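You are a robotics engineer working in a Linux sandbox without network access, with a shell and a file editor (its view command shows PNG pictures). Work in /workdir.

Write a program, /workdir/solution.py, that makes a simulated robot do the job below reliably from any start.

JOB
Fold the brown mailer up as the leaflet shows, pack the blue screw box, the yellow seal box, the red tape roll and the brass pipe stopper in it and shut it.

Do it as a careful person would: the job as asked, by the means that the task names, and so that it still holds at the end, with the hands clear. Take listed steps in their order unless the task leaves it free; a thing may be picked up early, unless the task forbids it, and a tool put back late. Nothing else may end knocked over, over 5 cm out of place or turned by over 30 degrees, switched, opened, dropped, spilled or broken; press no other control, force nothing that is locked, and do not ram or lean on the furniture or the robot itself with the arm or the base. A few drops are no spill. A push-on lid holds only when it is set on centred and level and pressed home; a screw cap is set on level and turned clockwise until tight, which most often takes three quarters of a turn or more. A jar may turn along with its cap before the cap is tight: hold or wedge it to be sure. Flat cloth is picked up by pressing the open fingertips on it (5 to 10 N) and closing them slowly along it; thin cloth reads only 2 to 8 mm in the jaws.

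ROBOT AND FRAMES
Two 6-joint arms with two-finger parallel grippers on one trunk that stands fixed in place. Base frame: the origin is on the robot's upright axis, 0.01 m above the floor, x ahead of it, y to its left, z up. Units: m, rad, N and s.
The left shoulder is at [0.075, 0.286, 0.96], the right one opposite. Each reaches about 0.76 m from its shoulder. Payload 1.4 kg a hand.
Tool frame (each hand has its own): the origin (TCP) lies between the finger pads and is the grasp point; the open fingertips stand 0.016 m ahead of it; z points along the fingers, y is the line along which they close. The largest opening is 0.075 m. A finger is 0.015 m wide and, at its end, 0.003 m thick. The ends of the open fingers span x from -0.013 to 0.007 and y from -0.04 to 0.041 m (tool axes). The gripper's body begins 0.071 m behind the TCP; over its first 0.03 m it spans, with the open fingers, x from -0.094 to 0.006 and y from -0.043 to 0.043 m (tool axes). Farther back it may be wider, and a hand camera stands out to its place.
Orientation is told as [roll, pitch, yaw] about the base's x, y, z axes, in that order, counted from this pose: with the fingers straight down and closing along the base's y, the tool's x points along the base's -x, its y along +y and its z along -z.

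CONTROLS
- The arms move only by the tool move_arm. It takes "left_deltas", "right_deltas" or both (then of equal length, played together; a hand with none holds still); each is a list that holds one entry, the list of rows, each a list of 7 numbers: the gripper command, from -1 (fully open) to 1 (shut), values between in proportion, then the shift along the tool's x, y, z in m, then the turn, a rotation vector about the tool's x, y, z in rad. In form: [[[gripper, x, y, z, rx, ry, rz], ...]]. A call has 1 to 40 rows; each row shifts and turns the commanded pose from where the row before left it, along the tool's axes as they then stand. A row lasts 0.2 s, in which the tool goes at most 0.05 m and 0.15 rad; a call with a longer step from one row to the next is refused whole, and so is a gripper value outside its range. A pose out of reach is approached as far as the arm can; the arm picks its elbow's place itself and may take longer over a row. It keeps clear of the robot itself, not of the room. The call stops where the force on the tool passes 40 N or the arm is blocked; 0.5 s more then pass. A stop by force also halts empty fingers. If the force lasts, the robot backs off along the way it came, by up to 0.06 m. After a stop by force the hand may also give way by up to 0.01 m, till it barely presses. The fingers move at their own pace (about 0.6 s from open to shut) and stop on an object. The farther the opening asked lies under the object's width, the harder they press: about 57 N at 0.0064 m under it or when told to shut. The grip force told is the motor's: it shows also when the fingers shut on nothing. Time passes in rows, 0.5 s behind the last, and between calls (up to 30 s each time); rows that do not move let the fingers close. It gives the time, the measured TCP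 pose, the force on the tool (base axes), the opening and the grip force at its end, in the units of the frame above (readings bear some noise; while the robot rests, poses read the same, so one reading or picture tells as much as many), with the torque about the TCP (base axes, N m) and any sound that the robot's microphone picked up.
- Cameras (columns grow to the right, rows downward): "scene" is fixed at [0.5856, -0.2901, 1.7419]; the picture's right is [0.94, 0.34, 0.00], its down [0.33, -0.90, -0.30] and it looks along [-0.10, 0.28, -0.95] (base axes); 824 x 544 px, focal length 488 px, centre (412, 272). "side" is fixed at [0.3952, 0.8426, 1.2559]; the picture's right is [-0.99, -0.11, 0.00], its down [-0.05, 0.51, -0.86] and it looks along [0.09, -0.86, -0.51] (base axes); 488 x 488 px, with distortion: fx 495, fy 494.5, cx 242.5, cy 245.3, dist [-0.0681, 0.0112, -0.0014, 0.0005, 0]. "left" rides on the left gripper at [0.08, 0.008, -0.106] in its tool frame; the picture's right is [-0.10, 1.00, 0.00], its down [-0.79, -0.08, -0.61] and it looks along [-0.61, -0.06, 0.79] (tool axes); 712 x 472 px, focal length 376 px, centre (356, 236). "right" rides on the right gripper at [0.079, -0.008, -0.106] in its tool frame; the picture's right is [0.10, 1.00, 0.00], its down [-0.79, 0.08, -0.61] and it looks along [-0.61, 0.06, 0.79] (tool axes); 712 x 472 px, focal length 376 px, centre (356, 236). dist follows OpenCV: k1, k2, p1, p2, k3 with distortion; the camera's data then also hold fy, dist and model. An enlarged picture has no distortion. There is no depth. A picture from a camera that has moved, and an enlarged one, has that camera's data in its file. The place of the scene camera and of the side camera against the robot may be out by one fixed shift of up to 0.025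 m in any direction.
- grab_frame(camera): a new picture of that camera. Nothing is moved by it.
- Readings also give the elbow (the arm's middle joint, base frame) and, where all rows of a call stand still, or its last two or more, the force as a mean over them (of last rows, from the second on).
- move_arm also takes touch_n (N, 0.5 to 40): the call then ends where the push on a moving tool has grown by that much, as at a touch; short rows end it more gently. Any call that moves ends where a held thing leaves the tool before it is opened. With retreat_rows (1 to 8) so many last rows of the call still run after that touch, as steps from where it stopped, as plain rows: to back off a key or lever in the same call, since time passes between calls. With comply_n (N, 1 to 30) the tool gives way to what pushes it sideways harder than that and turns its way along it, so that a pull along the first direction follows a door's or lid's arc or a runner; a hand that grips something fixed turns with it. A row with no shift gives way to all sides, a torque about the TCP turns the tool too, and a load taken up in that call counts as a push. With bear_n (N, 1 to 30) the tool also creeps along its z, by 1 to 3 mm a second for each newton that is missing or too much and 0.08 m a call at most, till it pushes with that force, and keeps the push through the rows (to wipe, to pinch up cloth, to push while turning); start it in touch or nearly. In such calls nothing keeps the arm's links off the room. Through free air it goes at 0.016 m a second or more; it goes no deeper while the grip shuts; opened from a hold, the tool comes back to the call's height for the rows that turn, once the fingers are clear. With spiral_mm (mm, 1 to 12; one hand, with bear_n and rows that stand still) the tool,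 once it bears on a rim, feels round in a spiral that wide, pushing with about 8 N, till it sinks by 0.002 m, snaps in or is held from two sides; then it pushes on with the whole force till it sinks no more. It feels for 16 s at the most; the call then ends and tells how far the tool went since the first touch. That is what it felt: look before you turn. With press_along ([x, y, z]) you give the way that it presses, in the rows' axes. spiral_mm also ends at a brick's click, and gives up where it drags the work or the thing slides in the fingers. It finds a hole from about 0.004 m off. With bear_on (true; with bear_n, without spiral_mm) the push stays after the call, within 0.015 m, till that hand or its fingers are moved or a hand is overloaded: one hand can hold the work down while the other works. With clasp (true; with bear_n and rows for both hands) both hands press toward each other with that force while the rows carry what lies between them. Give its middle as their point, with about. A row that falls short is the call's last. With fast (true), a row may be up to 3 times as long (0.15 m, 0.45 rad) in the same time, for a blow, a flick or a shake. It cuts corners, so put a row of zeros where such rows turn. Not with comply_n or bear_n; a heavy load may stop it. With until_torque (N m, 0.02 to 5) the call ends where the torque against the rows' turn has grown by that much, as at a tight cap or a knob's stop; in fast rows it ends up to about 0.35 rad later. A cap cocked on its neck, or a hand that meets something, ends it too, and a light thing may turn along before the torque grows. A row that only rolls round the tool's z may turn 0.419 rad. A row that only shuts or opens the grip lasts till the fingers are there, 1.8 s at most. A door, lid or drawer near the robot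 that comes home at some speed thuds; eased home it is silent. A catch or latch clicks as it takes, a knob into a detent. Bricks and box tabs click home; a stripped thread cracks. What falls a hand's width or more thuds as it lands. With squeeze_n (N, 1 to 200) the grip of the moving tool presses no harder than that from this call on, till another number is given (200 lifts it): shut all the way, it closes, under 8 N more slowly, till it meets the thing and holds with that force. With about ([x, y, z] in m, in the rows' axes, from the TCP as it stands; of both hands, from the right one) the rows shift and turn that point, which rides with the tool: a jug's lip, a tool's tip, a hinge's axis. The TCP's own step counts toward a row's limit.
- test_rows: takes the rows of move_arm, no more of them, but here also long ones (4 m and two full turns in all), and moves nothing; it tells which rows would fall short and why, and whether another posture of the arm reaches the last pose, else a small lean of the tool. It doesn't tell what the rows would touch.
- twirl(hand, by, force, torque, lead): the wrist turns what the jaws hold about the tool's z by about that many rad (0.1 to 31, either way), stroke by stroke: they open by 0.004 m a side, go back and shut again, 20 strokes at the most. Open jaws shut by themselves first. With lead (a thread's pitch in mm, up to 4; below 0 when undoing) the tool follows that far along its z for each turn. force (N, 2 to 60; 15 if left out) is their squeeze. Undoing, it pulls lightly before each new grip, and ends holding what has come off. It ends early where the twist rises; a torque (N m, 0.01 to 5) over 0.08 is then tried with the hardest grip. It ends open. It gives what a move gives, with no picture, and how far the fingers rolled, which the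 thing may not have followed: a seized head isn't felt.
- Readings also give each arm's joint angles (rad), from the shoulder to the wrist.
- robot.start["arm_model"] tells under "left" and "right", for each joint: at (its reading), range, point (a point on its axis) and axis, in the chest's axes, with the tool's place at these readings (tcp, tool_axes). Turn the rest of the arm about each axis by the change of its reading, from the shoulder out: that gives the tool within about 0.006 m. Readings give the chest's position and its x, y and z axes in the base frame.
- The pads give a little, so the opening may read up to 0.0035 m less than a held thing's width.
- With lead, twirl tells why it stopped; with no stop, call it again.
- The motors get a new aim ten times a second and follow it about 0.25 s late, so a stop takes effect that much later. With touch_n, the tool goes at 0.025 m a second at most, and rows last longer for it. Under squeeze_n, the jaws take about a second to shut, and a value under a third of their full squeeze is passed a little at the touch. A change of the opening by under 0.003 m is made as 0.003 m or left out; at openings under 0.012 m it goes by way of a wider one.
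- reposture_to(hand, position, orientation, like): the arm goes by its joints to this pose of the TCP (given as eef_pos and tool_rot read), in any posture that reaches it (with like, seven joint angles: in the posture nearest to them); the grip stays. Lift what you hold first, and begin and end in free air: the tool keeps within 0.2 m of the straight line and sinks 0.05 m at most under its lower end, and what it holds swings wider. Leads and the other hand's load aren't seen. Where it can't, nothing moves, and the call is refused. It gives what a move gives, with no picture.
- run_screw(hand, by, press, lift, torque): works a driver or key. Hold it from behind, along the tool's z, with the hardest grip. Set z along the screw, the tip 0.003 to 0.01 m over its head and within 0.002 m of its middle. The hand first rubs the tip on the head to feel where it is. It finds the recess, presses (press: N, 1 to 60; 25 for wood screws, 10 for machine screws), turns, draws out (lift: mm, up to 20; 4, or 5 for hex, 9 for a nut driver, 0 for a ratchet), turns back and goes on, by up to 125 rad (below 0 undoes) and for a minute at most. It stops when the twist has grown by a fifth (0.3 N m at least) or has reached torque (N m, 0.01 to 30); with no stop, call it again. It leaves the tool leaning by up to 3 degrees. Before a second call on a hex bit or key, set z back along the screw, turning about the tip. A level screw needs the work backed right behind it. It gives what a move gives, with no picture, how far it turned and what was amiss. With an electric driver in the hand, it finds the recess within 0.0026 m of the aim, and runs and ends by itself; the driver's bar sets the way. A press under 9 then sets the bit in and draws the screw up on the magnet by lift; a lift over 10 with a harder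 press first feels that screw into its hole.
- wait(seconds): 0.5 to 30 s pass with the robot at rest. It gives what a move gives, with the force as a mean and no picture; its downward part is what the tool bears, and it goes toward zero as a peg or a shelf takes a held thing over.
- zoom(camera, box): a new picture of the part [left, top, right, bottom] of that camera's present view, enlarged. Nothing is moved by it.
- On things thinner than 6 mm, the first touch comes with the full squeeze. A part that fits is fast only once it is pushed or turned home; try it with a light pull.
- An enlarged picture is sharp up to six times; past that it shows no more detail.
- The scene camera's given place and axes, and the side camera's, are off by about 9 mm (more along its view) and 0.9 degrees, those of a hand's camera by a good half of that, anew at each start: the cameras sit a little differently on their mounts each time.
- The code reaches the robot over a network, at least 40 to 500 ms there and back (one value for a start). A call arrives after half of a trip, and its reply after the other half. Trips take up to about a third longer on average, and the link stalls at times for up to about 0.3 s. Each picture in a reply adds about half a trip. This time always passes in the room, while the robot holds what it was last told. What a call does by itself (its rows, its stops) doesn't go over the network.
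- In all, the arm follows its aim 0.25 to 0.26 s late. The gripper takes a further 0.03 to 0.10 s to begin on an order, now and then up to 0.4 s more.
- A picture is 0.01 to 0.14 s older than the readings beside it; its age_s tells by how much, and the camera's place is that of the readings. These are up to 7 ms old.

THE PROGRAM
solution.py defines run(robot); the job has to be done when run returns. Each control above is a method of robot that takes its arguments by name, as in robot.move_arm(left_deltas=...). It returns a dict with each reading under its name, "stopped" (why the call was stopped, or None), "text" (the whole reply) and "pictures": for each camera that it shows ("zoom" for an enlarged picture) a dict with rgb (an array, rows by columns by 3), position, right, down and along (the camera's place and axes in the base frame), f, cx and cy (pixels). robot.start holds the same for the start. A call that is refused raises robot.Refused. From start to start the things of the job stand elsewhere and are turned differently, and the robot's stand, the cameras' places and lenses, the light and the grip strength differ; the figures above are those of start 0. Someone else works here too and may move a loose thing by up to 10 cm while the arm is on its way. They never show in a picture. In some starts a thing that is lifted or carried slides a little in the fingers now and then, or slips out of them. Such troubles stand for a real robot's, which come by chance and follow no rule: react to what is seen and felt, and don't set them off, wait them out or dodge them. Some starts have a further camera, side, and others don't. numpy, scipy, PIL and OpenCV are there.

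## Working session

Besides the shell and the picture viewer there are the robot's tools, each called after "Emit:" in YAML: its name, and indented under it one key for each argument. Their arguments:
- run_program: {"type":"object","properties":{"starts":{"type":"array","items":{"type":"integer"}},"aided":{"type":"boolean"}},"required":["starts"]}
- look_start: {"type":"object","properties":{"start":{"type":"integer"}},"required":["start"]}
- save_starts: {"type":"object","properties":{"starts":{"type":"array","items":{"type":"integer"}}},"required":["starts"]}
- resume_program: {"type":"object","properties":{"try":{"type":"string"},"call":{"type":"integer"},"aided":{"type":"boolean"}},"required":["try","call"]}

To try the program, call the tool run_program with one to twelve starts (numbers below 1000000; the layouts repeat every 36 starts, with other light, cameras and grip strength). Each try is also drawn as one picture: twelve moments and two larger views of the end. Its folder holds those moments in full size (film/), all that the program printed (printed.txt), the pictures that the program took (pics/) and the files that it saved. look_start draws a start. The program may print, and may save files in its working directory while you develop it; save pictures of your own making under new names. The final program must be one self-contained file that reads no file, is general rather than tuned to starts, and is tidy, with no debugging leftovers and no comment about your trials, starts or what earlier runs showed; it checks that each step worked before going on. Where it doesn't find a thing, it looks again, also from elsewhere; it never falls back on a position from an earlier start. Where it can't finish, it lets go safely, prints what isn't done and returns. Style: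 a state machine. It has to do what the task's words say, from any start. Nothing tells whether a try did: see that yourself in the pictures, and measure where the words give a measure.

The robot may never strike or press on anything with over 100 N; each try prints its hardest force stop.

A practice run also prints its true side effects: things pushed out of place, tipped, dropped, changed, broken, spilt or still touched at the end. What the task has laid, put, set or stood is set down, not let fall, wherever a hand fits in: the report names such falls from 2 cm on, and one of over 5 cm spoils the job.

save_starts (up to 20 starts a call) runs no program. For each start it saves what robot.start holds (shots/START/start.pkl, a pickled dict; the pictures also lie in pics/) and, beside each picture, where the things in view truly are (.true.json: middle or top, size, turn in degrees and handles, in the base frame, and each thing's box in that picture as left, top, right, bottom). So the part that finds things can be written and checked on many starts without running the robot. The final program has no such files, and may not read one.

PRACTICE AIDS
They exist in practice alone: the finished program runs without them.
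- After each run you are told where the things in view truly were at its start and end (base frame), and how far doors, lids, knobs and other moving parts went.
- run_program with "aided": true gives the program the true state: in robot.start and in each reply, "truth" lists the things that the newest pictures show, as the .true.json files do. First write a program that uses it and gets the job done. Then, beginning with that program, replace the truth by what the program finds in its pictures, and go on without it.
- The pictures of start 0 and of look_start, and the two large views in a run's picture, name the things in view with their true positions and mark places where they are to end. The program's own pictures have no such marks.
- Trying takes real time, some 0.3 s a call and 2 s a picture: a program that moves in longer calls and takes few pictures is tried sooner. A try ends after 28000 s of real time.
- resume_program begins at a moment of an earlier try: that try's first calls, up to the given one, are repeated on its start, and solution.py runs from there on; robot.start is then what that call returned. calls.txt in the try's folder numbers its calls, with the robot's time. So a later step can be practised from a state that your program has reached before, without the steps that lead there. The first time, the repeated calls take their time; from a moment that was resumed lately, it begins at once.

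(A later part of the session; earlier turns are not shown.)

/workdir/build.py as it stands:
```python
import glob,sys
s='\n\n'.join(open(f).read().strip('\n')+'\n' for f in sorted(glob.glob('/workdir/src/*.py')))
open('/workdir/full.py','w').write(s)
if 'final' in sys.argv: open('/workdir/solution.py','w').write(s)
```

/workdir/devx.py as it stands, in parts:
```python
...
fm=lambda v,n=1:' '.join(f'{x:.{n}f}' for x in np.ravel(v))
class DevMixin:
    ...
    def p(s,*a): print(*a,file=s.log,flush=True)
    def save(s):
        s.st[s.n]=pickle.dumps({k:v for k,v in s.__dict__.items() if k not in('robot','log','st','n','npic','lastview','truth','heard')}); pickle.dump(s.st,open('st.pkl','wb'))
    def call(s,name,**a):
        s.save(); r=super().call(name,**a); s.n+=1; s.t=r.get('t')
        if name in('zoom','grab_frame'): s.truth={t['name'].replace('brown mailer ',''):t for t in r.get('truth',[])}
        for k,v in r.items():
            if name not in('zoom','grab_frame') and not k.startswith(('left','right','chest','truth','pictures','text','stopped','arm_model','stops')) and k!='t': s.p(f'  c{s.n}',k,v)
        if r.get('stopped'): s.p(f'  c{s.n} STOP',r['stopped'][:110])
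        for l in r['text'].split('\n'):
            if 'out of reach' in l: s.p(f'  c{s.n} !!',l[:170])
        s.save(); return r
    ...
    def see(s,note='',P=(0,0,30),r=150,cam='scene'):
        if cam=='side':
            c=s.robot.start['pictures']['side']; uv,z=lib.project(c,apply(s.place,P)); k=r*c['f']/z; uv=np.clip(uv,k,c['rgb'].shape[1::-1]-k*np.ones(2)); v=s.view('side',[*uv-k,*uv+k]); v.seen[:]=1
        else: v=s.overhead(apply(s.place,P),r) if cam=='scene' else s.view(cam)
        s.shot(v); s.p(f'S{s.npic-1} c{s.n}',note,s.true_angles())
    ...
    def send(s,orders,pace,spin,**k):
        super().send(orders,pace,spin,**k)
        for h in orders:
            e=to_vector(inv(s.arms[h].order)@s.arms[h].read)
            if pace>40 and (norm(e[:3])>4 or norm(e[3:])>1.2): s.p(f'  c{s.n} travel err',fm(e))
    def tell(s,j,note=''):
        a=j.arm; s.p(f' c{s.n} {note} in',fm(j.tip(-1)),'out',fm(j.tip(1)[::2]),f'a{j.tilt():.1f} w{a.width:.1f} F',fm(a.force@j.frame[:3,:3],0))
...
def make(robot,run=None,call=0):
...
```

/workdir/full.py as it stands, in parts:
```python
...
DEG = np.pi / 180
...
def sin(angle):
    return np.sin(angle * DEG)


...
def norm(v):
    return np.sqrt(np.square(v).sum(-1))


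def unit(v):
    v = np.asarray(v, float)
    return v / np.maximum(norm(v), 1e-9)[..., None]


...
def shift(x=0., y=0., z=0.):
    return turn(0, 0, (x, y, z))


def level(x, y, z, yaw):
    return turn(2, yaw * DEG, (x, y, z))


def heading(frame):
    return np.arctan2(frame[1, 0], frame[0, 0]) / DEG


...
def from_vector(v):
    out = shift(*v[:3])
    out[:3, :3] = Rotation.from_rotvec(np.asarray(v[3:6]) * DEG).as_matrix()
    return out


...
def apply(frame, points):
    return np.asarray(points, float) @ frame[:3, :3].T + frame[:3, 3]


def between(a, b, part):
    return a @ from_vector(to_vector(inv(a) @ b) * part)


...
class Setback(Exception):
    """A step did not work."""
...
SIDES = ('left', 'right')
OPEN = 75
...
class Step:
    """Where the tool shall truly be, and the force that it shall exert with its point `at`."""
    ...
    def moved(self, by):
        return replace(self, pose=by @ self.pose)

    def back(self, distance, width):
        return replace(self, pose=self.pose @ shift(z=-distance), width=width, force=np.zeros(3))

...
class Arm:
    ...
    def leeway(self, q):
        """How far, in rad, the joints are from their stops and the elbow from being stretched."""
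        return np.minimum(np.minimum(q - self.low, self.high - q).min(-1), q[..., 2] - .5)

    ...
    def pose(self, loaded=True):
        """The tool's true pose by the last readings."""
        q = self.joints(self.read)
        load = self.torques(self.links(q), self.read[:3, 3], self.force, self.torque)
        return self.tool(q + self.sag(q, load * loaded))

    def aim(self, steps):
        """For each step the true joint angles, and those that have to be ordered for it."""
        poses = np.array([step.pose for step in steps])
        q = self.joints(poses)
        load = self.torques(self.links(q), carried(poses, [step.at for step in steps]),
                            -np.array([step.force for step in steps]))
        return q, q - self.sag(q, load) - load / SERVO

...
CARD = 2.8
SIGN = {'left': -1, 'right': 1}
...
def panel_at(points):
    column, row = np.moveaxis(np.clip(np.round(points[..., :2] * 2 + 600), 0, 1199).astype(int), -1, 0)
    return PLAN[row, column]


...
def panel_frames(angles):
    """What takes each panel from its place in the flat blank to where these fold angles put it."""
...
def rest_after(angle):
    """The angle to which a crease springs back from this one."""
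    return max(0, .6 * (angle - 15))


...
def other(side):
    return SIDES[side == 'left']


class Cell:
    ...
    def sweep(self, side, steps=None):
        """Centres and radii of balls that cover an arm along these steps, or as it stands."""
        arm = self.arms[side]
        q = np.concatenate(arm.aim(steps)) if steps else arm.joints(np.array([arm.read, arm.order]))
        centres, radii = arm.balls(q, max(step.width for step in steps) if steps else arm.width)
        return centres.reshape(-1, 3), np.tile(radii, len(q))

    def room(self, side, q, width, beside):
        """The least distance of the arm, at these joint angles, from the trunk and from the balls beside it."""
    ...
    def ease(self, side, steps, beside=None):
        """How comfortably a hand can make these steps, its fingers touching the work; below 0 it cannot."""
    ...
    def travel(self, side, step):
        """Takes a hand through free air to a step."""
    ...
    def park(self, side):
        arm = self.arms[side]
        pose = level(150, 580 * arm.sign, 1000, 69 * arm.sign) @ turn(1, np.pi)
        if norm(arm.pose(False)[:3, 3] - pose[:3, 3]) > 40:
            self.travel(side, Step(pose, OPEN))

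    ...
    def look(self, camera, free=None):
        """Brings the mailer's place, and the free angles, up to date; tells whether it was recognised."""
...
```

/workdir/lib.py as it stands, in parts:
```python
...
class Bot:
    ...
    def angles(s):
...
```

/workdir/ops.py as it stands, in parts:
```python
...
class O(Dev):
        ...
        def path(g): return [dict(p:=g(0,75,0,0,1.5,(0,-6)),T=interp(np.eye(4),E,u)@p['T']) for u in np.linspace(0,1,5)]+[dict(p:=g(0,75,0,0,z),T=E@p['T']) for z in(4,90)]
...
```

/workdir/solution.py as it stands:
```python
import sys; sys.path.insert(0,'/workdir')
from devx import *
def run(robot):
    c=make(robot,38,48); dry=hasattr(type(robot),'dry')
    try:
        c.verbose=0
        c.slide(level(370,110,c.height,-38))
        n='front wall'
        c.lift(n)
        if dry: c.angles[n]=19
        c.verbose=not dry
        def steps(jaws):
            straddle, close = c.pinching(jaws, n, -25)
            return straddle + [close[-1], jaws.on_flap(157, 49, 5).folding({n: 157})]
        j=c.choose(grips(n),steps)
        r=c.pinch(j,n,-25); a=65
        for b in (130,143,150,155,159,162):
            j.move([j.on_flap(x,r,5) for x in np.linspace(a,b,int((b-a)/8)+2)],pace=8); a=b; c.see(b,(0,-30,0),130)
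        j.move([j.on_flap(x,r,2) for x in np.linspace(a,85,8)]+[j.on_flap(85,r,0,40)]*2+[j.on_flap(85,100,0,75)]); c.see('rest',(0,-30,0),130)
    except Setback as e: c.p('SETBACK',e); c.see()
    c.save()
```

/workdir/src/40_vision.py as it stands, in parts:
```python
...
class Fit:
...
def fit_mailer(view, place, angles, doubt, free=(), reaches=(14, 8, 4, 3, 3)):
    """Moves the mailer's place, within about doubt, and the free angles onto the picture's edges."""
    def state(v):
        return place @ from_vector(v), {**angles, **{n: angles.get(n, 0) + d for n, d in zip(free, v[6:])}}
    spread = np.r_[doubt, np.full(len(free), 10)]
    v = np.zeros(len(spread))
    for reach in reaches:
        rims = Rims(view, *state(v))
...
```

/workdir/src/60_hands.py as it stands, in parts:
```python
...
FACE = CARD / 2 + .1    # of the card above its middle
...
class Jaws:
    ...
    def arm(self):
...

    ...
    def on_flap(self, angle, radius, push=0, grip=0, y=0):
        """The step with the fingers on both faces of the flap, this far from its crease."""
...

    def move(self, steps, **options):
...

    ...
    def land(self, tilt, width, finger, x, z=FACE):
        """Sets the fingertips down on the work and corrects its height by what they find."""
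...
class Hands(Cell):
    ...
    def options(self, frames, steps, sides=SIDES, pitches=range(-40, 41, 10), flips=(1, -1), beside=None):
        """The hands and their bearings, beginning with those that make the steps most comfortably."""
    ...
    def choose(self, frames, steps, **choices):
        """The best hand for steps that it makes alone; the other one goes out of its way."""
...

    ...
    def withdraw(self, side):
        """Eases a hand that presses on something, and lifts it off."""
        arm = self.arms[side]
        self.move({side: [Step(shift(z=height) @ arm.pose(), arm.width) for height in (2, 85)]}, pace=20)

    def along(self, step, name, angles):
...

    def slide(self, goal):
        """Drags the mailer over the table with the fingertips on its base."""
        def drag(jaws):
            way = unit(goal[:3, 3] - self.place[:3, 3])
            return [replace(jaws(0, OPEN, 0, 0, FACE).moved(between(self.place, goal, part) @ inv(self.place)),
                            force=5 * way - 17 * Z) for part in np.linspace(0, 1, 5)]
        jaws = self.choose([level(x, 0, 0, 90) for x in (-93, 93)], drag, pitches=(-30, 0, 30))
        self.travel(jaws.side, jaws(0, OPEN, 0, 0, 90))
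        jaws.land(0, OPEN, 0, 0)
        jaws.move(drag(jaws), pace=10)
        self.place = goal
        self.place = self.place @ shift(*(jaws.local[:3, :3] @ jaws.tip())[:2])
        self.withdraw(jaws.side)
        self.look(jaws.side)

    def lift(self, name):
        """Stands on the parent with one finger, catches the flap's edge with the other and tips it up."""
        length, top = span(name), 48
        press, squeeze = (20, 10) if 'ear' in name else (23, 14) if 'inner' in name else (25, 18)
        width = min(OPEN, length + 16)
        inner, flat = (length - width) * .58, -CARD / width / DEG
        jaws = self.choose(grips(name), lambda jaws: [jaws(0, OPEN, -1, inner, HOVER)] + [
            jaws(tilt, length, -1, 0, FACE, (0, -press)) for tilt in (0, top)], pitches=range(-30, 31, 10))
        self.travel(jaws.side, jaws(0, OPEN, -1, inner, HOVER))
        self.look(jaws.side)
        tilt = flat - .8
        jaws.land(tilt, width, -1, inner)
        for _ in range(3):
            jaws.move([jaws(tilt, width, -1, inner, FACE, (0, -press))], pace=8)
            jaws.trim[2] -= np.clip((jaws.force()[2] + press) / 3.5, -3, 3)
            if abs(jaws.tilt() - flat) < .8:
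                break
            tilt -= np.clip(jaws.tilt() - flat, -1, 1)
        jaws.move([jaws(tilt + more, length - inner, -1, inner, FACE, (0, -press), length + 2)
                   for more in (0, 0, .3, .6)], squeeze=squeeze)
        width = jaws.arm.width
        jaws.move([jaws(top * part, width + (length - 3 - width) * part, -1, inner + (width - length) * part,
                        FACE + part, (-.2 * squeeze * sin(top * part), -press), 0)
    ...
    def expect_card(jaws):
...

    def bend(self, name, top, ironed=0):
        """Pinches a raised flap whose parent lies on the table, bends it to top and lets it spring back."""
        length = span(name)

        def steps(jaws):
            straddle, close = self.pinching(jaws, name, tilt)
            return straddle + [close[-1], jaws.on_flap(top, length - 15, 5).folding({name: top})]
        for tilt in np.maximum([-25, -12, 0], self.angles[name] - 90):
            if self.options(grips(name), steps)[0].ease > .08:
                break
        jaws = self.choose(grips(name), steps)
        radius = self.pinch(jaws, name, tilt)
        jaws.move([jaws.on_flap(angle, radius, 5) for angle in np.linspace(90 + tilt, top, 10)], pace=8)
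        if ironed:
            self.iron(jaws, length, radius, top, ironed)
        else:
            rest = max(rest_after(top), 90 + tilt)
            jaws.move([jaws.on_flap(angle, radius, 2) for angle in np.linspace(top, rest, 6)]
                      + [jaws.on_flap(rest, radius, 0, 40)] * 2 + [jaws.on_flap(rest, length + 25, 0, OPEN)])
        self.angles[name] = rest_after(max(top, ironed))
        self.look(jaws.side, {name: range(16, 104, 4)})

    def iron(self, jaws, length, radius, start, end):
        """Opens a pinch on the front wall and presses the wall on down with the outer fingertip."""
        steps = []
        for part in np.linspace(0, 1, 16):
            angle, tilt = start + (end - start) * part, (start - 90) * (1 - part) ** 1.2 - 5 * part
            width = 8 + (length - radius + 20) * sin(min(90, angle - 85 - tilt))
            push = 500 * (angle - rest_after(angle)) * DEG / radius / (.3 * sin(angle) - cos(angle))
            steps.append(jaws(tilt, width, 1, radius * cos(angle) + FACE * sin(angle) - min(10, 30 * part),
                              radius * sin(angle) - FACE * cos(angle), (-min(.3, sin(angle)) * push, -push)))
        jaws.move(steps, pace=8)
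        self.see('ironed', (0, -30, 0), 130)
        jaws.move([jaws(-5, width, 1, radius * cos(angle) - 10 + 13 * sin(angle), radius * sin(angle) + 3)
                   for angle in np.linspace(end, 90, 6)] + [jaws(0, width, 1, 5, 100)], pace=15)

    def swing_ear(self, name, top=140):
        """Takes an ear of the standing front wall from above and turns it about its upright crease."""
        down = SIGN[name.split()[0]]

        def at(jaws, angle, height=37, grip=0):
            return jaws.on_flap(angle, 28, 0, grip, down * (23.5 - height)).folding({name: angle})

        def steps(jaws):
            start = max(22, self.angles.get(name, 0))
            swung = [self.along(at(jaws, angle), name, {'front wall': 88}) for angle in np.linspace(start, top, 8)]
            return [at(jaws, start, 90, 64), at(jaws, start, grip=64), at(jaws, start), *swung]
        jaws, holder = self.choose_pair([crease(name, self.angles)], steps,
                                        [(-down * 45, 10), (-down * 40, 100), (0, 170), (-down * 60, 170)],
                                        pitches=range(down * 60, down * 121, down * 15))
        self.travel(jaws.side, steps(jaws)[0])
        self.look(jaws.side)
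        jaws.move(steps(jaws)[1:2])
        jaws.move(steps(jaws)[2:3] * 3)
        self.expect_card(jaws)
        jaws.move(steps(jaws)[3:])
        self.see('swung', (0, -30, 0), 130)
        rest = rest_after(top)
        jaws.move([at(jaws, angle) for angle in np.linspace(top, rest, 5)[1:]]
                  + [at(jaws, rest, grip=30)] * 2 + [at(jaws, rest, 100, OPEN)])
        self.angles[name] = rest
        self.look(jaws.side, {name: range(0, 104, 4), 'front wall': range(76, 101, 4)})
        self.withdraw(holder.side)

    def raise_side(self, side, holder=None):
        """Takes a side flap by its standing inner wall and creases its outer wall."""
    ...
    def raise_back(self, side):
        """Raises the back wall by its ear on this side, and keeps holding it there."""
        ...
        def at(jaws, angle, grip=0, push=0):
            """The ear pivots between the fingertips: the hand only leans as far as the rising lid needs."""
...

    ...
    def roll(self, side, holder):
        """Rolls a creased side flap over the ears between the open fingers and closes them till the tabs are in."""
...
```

```bash
cd /workdir && python3 - <<'E'
s=open('src/60_hands.py').read()
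s=s.replace('''        self.move({side: [Step(shift(z=height) @ arm.pose(), arm.width) for height in (2, 85)]}, pace=20)
''','''        pose = arm.pose()
        inward = unit((arm.shoulder - pose[:3, 3]) * [1, 1, 0])
        ways = [[Step(shift(*way * far) @ pose, arm.width) for far in (2, 40, 80)]
                for way in (Z, -pose[:3, 2], Z + .4 * inward, Z + .4 * X)]
        self.move({side: max(ways, key=lambda steps: min(.05, self.ease(side, steps[1:], self.sweep(other(side)))))},
                  pace=20)
''')
s=s.replace("jaws = self.choose([level(x, 0, 0, 90) for x in (-93, 93)], drag, pitches=(-30, 0, 30))","jaws = self.choose([level(x, 0, 0, 90) for x in (-93, 93)], drag, pitches=(-20, 0, 20))")
open('src/60_hands.py','w').write(s)
s=open('devx.py').read()
s=s.replace("        s.save(); r=super().call(name,**a);","        if name!='move_arm': s.save()\n        r=super().call(name,**a);")
s=s.replace("        super().send(orders,pace,spin,**k)\n","        s.save(); super().send(orders,pace,spin,**k)\n")
s=s.replace("    def tell(s,j,note=''):","""    def move(s,paths,**k):
        try: super().move(paths,**k)
        except Setback as e:
            if 'cannot' in str(e):
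                for h,st in paths.items(): q=s.arms[h].aim(st)[1]; s.p('  lee',fm(s.arms[h].leeway(q),2),'room',fm(s.room(h,q,st[0].width,None)),'q',fm(q[-1]/DEG,0))
            raise
    def tell(s,j,note=''):""")
open('devx.py','w').write(s)
E
python3 build.py; sed -i 's/make(robot,38,48)/make(robot,38,54)/; s/level(370,110,c.height,-38)/level(385,70,c.height,-35)/' solution.py; python3 dry.py
```

```text
choose left 1 0 -93 0 0 ease 0.31
choose left -1 0 -35 -56 0 ease 0.48
choose left -1 20 35 -56 0 ease 0.23
dry ok 77 1
```

```bash
cd /workdir && sed -i 's/c=make(robot,38,54); \(.*\)/c=make(robot,36,39); \1; c.height=755.2\n    for a in c.arms.values(): a.tip=Z*17.2/' solution.py; python3 dry.py
```

```text
choose left 1 0 -93 0 0 ease 0.31
choose left -1 0 -35 -56 0 ease 0.44
choose left -1 20 35 -56 0 ease 0.23
dry ok 62 1
```

Emit:
resume_program:
  try: "036_start33"
  call: 39
  aided: true

```text
start 33: the program ran to its end; ended at 122 s after 16 calls; force stops 0; side effects: none; picture: runs/041_start33/film.png
truly, at the start (base frame, m): brown mailer middle [0.355, 0.037, 0.753], turned -67.0 degrees; blue screw box middle [0.567, -0.235, 0.764], turned 122.0 degrees; brown mailer inside top [0.359, 0.039, 0.755], turned -67.0 degrees; yellow seal box middle [0.546, -0.317, 0.764], turned 122.0 degrees; red tape roll middle [0.655, -0.261, 0.764], turned 118.0 degrees; brass pipe stopper middle [0.627, -0.192, 0.766], turned 118.0 degrees; brown mailer front wall middle [0.274, 0.002, 0.753], turned to 0.0 degrees (shut 90.0, open 0.0); brown mailer left front ear middle [0.23, 0.109, 0.753], turned to -0.0 degrees (shut 90.0, open 0.0); brown mailer left outer wall middle [0.306, 0.153, 0.753], turned to -0.0 degrees (shut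 90.0, open 0.0); brown mailer left wall top middle [0.292, 0.186, 0.753], turned to 0.0 degrees (shut 90.0, open 0.0); brown mailer right front ear middle [0.32, -0.103, 0.753], turned to -0.0 degrees (shut 90.0, open 0.0); brown mailer back wall middle [0.438, 0.072, 0.753], turned to -0.0 degrees (shut 90.0, open 0.0); brown mailer left inner wall middle [0.279, 0.219, 0.753], turned to 0.0 degrees (shut 90.0, open 0.0); brown mailer left back ear middle [0.391, 0.177, 0.753], turned to 0.0 degrees (shut 90.0, open 0.0); brown mailer right outer wall middle [0.405, -0.079, 0.753], turned to -0.0 degrees (shut 90.0, open 0.0); brown mailer right inner wall middle [0.432, -0.145, 0.753], turned to 0.0 degrees (shut 90.0, open 0.0)
truly, at the end (base frame, m): brown mailer middle [0.369, 0.039, 0.753], turned -65.0 degrees; blue screw box middle [0.567, -0.235, 0.764], turned 122.0 degrees; brown mailer inside top [0.373, 0.041, 0.755], turned -65.0 degrees; yellow seal box middle [0.546, -0.317, 0.764], turned 122.0 degrees; red tape roll middle [0.655, -0.261, 0.764], turned 118.0 degrees; brass pipe stopper middle [0.627, -0.192, 0.766], turned 118.0 degrees; brown mailer front wall middle [0.289, 0.002, 0.759], turned to 10.0 degrees (shut 90.0, open 0.0); brown mailer left front ear middle [0.242, 0.107, 0.759], turned to 0.0 degrees (shut 90.0, open 0.0); brown mailer left outer wall middle [0.317, 0.153, 0.753], turned to 0.2 degrees (shut 90.0, open 0.0); brown mailer right front ear middle [0.338, -0.102, 0.759], turned to 0.0 degrees (shut 90.0, open 0.0); brown mailer left wall top middle [0.302, 0.186, 0.754], turned to -0.0 degrees (shut 90.0, open 0.0); brown mailer left inner wall middle [0.287, 0.218, 0.754], turned to -0.0 degrees (shut 90.0, open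 0.0); brown mailer back wall middle [0.45, 0.076, 0.753], turned to -0.0 degrees (shut 90.0, open 0.0); brown mailer right outer wall middle [0.421, -0.076, 0.753], turned to 0.1 degrees (shut 90.0, open 0.0); brown mailer left back ear middle [0.401, 0.18, 0.753], turned to 0.1 degrees (shut 90.0, open 0.0); brown mailer right wall top middle [0.436, -0.108, 0.754], turned to -0.0 degrees (shut 90.0, open 0.0)
truly, parts that move: brown mailer front wall turns from 90 (shut) to 0 (open) degrees: 0 at the start, 0 to 10 on the way, 10 at the end; brown mailer left front ear turns from 90 (shut) to 0 (open) degrees: -0 at the start, -0 to -0 on the way, 0 at the end; brown mailer left outer wall turns from 90 (shut) to 0 (open) degrees: -0 at the start, -0 to 0.3 on the way, 0.2 at the end; brown mailer left wall top turns from 90 (shut) to 0 (open) degrees: 0 at the start, 0 to 0 on the way, -0 at the end; brown mailer right front ear turns from 90 (shut) to 0 (open) degrees: -0 at the start, -0 to -0 on the way, 0 at the end; brown mailer back wall turns from 90 (shut) to 0 (open) degrees: -0 at the start, -0 to -0 on the way, -0 at the end; brown mailer left inner wall turns from 90 (shut) to 0 (open) degrees: 0 at the start, 0 to 0 on the way, -0 at the end; brown mailer left back ear turns from 90 (shut) to 0 (open) degrees: 0 at the start, 0 to 0.1 on the way, 0.1 at the end
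```

```bash
cd /workdir && ./lg 130 | grep -v " land "
```

```text
choose left 1 0 -93 0 0 ease 0.31
V0 c45 0.85/226 d 3 -52 -0 -31 | 
choose left -1 0 -35 -56 0 ease 0.18
V1 c47 0.85/133 d 1 0 1 0 | 
V2 c54 0.93/151 d 5 11 1 0 fw=10/53 | fw10
SETBACK no hand reaches the work
S3 c55  fw10
```

```bash
cd /workdir
python3 - <<'E'
s=open('src/60_hands.py').read()
a=s.index("    def slide("); b=s.index("    def lift(")
s=s[:a]+'''    def slide(self, goal):
        """Drags the blank over the table with a fingertip of each hand, as far toward the goal as they reach."""
        def dragging(jaws):
            first = jaws(0, 10, 0, 0, FACE)
            track = [apply(between(self.place, goal, part) @ jaws.local, (0, 0, 0)) for part in np.linspace(0, 1, 5)]
            return [first.back(70, 10)] + [
                replace(first.moved(shift(*point - track[0])), force=5 * unit(point - last) - 14 * Z)
                for last, point in zip(track[:1] + track, track)]
        frames = panel_frames(self.angles)
        spots = [spot for spot in np.array([(130, 0), (-130, 0), (40, 0), (-40, 0), (50, -90), (-50, -90),
                                            (40, 90), (-40, 90), (60, 175), (-60, 175)])
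                 if frames[panel_at(spot)][2, 2] > .999]
        for share in (1, .6, .6, .6):
            goal = between(self.place, goal, share)
            able = [[jaws for spot in spots
                     for jaws in self.options([level(*spot, 0, 90 - heading(self.place) - 30 * SIGN[side])], dragging,
                                              [side], (-20, 0, 20), [1])[:1] if jaws.ease > .05] for side in SIDES]
            pairs = [(min(norm(left.local[:2, 3] - right.local[:2, 3]) / 1000, left.ease,
                          self.ease('right', dragging(right), self.sweep('left', dragging(left)))), left, right)
                     for left, right in product(*able)]
            ease, *hands = max(pairs, key=lambda pair: pair[0], default=[0])
            if ease > .1:
                break
        else:
            raise Setback('the hands cannot drag the blank')
        self.p('slide', share, ease, *[(jaws.local[:2, 3], jaws.pitch) for jaws in hands])
        self.park('right')
        for jaws in hands:
            self.travel(jaws.side, dragging(jaws)[0])
            jaws.land(0, 10, 0, 0)
        self.move({jaws.side: dragging(jaws)[1:] for jaws in hands}, pace=10)
        self.place = goal
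        for side in SIDES:
            self.withdraw(side)
        self.look('left')

'''+s[b:]
open('src/60_hands.py','w').write(s)
E
python3 build.py
python3 - <<'E'
s=open('/workdir/solution.py').read()
s=s.replace("        c.lift(n)\n","        c.verbose=not dry\n        c.lift(n)\n        if not dry and c.angles[n]<14: c.lift(n)\n")
open('/workdir/solution.py','w').write(s)
E
python3 dry.py
```

```text
slide 1 0.28692333470807146 (array([-60., 175.]), 0) (array([ 50., -90.]), 20)
choose left -1 0 35 -56 0 ease 0.36
choose left -1 10 35 -56 0 ease 0.25
dry ok 66 2
```

Emit:
resume_program:
  try: "036_start33"
  call: 39
  aided: true

```text
start 33: the program ran to its end; ended at 164 s after 38 calls; force stops 0; side effects: none; picture: runs/042_start33/film.png
truly, at the start (base frame, m): brown mailer middle [0.355, 0.037, 0.753], turned -67.0 degrees; blue screw box middle [0.567, -0.235, 0.764], turned 122.0 degrees; brown mailer inside top [0.359, 0.039, 0.755], turned -67.0 degrees; yellow seal box middle [0.546, -0.317, 0.764], turned 122.0 degrees; red tape roll middle [0.655, -0.261, 0.764], turned 118.0 degrees; brass pipe stopper middle [0.627, -0.192, 0.766], turned 118.0 degrees; brown mailer front wall middle [0.274, 0.002, 0.753], turned to 0.0 degrees (shut 90.0, open 0.0); brown mailer left front ear middle [0.23, 0.109, 0.753], turned to -0.0 degrees (shut 90.0, open 0.0); brown mailer left outer wall middle [0.306, 0.153, 0.753], turned to -0.0 degrees (shut 90.0, open 0.0); brown mailer left wall top middle [0.292, 0.186, 0.753], turned to 0.0 degrees (shut 90.0, open 0.0); brown mailer right front ear middle [0.32, -0.103, 0.753], turned to -0.0 degrees (shut 90.0, open 0.0); brown mailer back wall middle [0.438, 0.072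, 0.753], turned to -0.0 degrees (shut 90.0, open 0.0); brown mailer left inner wall middle [0.279, 0.219, 0.753], turned to 0.0 degrees (shut 90.0, open 0.0); brown mailer left back ear middle [0.391, 0.177, 0.753], turned to 0.0 degrees (shut 90.0, open 0.0); brown mailer right outer wall middle [0.405, -0.079, 0.753], turned to -0.0 degrees (shut 90.0, open 0.0); brown mailer right inner wall middle [0.432, -0.145, 0.753], turned to 0.0 degrees (shut 90.0, open 0.0)
truly, at the end (base frame, m): brown mailer middle [0.39, 0.065, 0.753], turned -41.0 degrees; blue screw box middle [0.567, -0.235, 0.764], turned 122.0 degrees; brown mailer inside top [0.393, 0.068, 0.755], turned -41.0 degrees; yellow seal box middle [0.546, -0.317, 0.764], turned 122.0 degrees; red tape roll middle [0.655, -0.261, 0.764], turned 118.0 degrees; brass pipe stopper middle [0.627, -0.192, 0.766], turned 118.0 degrees; brown mailer front wall middle [0.352, 0.021, 0.786], turned to 86.7 degrees (shut 90.0, open 0.0); brown mailer right front ear middle [0.43, -0.061, 0.784], turned to -23.9 degrees (shut 90.0, open 0.0); brown mailer right outer wall middle [0.485, -0.018, 0.754], turned to 0.4 degrees (shut 90.0, open 0.0); brown mailer left front ear middle [0.26, 0.087, 0.784], turned to -23.9 degrees (shut 90.0, open 0.0); brown mailer right wall top middle [0.512, -0.042, 0.754], turned to 0.0 degrees (shut 90.0, open 0.0); brown mailer back wall middle [0.449, 0.132, 0.753], turned to -0.0 degrees (shut 90.0, open 0.0); brown mailer left outer wall middle [0.295, 0.147, 0.753], turned to 0.1 degrees (shut 90.0, open 0.0); brown mailer right back ear middle [0.534, 0.055, 0.754], turned to 0.3 degrees (shut 90.0, open 0.0); brown mailer right inner wall middle [0.539, -0.065, 0.754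], turned to 0.0 degrees (shut 90.0, open 0.0); brown mailer left wall top middle [0.268, 0.171, 0.754], turned to -0.0 degrees (shut 90.0, open 0.0)
truly, parts that move: brown mailer front wall turns from 90 (shut) to 0 (open) degrees: 0 at the start, 0 to 154.2 on the way, 86.7 at the end; brown mailer left front ear turns from 90 (shut) to 0 (open) degrees: -0 at the start, -45.4 to 0.1 on the way, -23.9 at the end; brown mailer left outer wall turns from 90 (shut) to 0 (open) degrees: -0 at the start, -0 to 0.3 on the way, 0.1 at the end; brown mailer left wall top turns from 90 (shut) to 0 (open) degrees: 0 at the start, 0 to 0 on the way, -0 at the end; brown mailer right front ear turns from 90 (shut) to 0 (open) degrees: -0 at the start, -45.4 to 0.1 on the way, -23.9 at the end; brown mailer back wall turns from 90 (shut) to 0 (open) degrees: -0 at the start, -0 to 2.4 on the way, -0 at the end; brown mailer left inner wall turns from 90 (shut) to 0 (open) degrees: 0 at the start, 0 to 0 on the way, -0 at the end; brown mailer left back ear turns from 90 (shut) to 0 (open) degrees: 0 at the start, 0 to 0.1 on the way, 0.1 at the end
```

```bash
cd /workdir && ./lg 130
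```

```text
slide 1 0.28692333470807146 (array([-60., 175.]), 0) (array([ 50., -90.]), 20)
V0 c49 0.92/146 d 0 -5 -2 -7 | 
choose left -1 0 35 -56 0 ease 0.33
V1 c52 0.90/138 d 3 -3 3 0 | 
 c53 land in -7.2 0.1 9.6 out 67.6 5.8 a-2.9 w74.9 F -0 -2 1
 c54 land in -6.1 0.8 1.3 out 68.8 -1.4 a-2.1 w74.9 F -2 -3 6
 c55 lift in -6.2 1.8 1.4 out 68.2 -1.1 a-1.9 w74.5 F -4 -0 29
 c56 lift in -6.8 3.3 0.4 out 64.6 -2.2 a-2.1 w71.4 F -0 3 28
 c57 lift in 3.2 1.7 2.9 out 43.0 48.3 a48.8 w60.4 F 4 -0 27
 c58 lift in -11.5 0.7 70.0 out 63.4 70.1 a0.1 w74.9 F -1 -1 -1
V2 c59 0.88/151 d -0 -0 1 -0 fw=22/31 | fw22
choose left -1 20 35 -56 0 ease 0.12
 c61 pinch in 29.0 1.5 21.2 out 61.7 5.9 a-25.0 w36.1 F 1 0 0
 c62 pinch in 17.8 1.9 43.2 out 20.9 41.7 a-25.6 w3.4 F 1 1 2
 c63 pinch in 15.5 0.2 43.5 out 17.9 42.3 a-26.1 w2.7 F 0 -2 2
 c64 run in -35.0 -1.0 34.6 out -32.9 36.3 a39.0 w2.7 F -1 -4 6
S3 c65 130 fw128
 c66 run in -40.2 0.5 28.1 out -38.5 30.2 a52.0 w2.7 F 0 -1 7
S4 c67 143 fw140 lfe-5 rfe-5
 c68 run in -43.4 0.4 25.1 out -41.8 27.7 a59.6 w3.0 F 1 -4 9
S5 c69 150 fw145 lfe-16 rfe-16
 c70 run in -45.5 1.1 24.5 out -44.2 27.2 a64.6 w3.0 F -1 -3 11
S6 c71 155 fw148 lfe-24 rfe-24
 c72 run in -46.3 1.3 22.8 out -45.1 26.0 a68.8 w3.4 F -1 -3 12
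S7 c73 159 bw2 fw151 lfe-33 rfe-33
 c74 run in -47.5 1.4 21.1 out -46.5 24.4 a72.6 w3.4 F -1 -3 13
S8 c75 162 bw2 fw154 lfe-45 rfe-45
 c76 run in -29.2 1.3 104.8 out 45.4 98.3 a-5.0 w74.9 F -1 -0 -1
S9 c77 rest fw87 lfe-24 rfe-24
```

```bash
cd /workdir
python3 - <<'E'
s=open('src/60_hands.py').read()
a=s.index("    def iron("); b=s.index("    def swing_ear(")
s=s[:a]+s[b:]
a=s.index("        if ironed:"); b=s.index("    def swing_ear(")
s=s[:a]+'''        rest = max(rest_after(top), 90 + tilt)
        jaws.move([jaws.on_flap(angle, radius, 2) for angle in np.linspace(top, rest, 6)]
                  + [jaws.on_flap(rest, radius, 0, 40)] * 2 + [jaws.on_flap(rest, length + 25, 0, OPEN)])
        self.angles[name] = rest_after(top)
        self.look(jaws.side, {name: range(16, 104, 4)})

'''+s[b:]
s=s.replace("def bend(self, name, top, ironed=0):","def bend(self, name, top):")
s=s.replace('''            return [at(jaws, start, 90, 64), at(jaws, start, grip=64), at(jaws, start), *swung]''','''            straddle = [jaws(start - 90, CARD, 0, 28, 34 * sin(self.angles[name]), grip=50, y=down * (23.5 - height))
                        for height in (90, 37)]
            return [*straddle, at(jaws, start), *swung]''')
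s=s.replace('''        jaws.move(steps(jaws)[2:3] * 3)
        self.expect_card(jaws)
        jaws.move(steps(jaws)[3:])
        self.see('swung', (0, -30, 0), 130)''','''        jaws.move(steps(jaws)[2:3] * 3)
        self.expect_card(jaws)
        jaws.move(steps(jaws)[3:])''')
open('src/60_hands.py','w').write(s)
s=open('src/40_vision.py').read()
s=s.replace('''    def state(v):
        return place @ from_vector(v), {**angles, **{n: angles.get(n, 0) + d for n, d in zip(free, v[6:])}}
    spread = np.r_[doubt, np.full(len(free), 10)]
''','''    def state(v):
        return place @ from_vector(v), {**angles, **{n: angles.get(n, 0) + d for n, d in zip(loose, v[6:])}}
    loose = {**{name: 1 for name, angle in angles.items() if abs(angle) > 5}, **dict.fromkeys(free, 10)}
    spread = np.r_[doubt, list(loose.values())]
''')
open('src/40_vision.py','w').write(s)
E
python3 build.py
cat > solution.py <<'E'
import sys; sys.path.insert(0,'/workdir')
from devx import *
def run(robot):
    c=make(robot,42,77); dry=hasattr(type(robot),'dry')
    c.angles.update({'front wall':87,'left front ear':-20,'right front ear':-20})
    try:
        c.verbose=0
        c.look('left',{'front wall':range(60,100,4),'left front ear':range(-40,9,4),'right front ear':range(-40,9,4)})
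        for i in range(2): c.slide(level(390,95,c.height,-87))
        for n,top in [('right back ear',140),('left back ear',140),('left inner wall',0),('right inner wall',0)]:
            for i in range(3):
                c.p('==',n,c.n); c.lift(n)
                if dry: c.angles[n]=19
                if c.angles.get(n,0)>14: break
            if top: c.bend(n,top)
        c.verbose=not dry
        for s in SIDES: c.p('==',s,c.n); c.swing_ear(s+' front ear')
        c.p('==',c.n); c.raise_side('right')
        c.p('==',c.n); c.raise_back('left')
        c.p('==',c.n); c.roll('right','left')
    except Setback as e: c.p('SETBACK',e); c.see()
    c.save()
E
python3 dry.py
```

```text
slide 0.6 0.1927319595194451 (array([-60., 175.]), 0) (array([40.,  0.]), 0)
slide 1 0.26 (array([-130.,    0.]), 0) (array([130.,   0.]), 0)
== right back ear 92
choose left -1 20 90 80 0 ease 0.00
choose left -1 10 90 80 0 ease 0.02
== left back ear 105
choose left 1 -10 -90 80 0 ease 0.17
choose left 1 -20 -90 80 0 ease 0.01
== left inner wall 119
choose left 1 -20 -165 0 0 ease 0.25
== right inner wall 127
choose left -1 20 165 0 0 ease 0.30
== left 133
pair left 1 -90 -90 -58 23 ease 0.57 | right -1 40 60 170 0 ease 0.16 |
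== right 143
pair right -1 90 90 -58 23 ease 0.23 | left -1 -20 -60 170 0 ease 0.27 |
== 153
pair right -1 20 165 0 0 ease 0.43 | left 1 -40 -45 170 0 ease 0.22 |
== 164
SETBACK the hands do not reach the work together
dry ok 164 5
```

```bash
cd /workdir && ls && wc -l src/*.py && cat solution.py
```

```text
__pycache__
bodyfit.py
build.py
cal33.pkl
calfit.py
dev.py
devx.py
dry.py
feas.py
flex.pkl
flexfit.py
full.py
gfit.py
gfit2.py
guard.pkl
guard0.pkl
kin.py
lg
lib.py
model.py
mont.py
ops.py
pics
pnp.py
pnp5.pkl
prim.py
rect.py
runs
search.py
shots
solution.py
src
st.py
start0
t_vis.py
tab.py
tab2.py
tips.py
top.py
top2.py
v.py
  107 src/10_geometry.py
  140 src/20_arm.py
  130 src/30_mailer.py
  211 src/40_vision.py
  214 src/50_cell.py
  377 src/60_hands.py
 1179 total
import sys; sys.path.insert(0,'/workdir')
from devx import *
def run(robot):
    c=make(robot,42,77); dry=hasattr(type(robot),'dry')
    c.angles.update({'front wall':87,'left front ear':-20,'right front ear':-20})
    try:
        c.verbose=0
        c.look('left',{'front wall':range(60,100,4),'left front ear':range(-40,9,4),'right front ear':range(-40,9,4)})
        for i in range(2): c.slide(level(390,95,c.height,-87))
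        for n,top in [('right back ear',140),('left back ear',140),('left inner wall',0),('right inner wall',0)]:
            for i in range(3):
                c.p('==',n,c.n); c.lift(n)
                if dry: c.angles[n]=19
                if c.angles.get(n,0)>14: break
            if top: c.bend(n,top)
        c.verbose=not dry
        for s in SIDES: c.p('==',s,c.n); c.swing_ear(s+' front ear')
        c.p('==',c.n); c.raise_side('right')
        c.p('==',c.n); c.raise_back('left')
        c.p('==',c.n); c.roll('right','left')
    except Setback as e: c.p('SETBACK',e); c.see()
    c.save()
```

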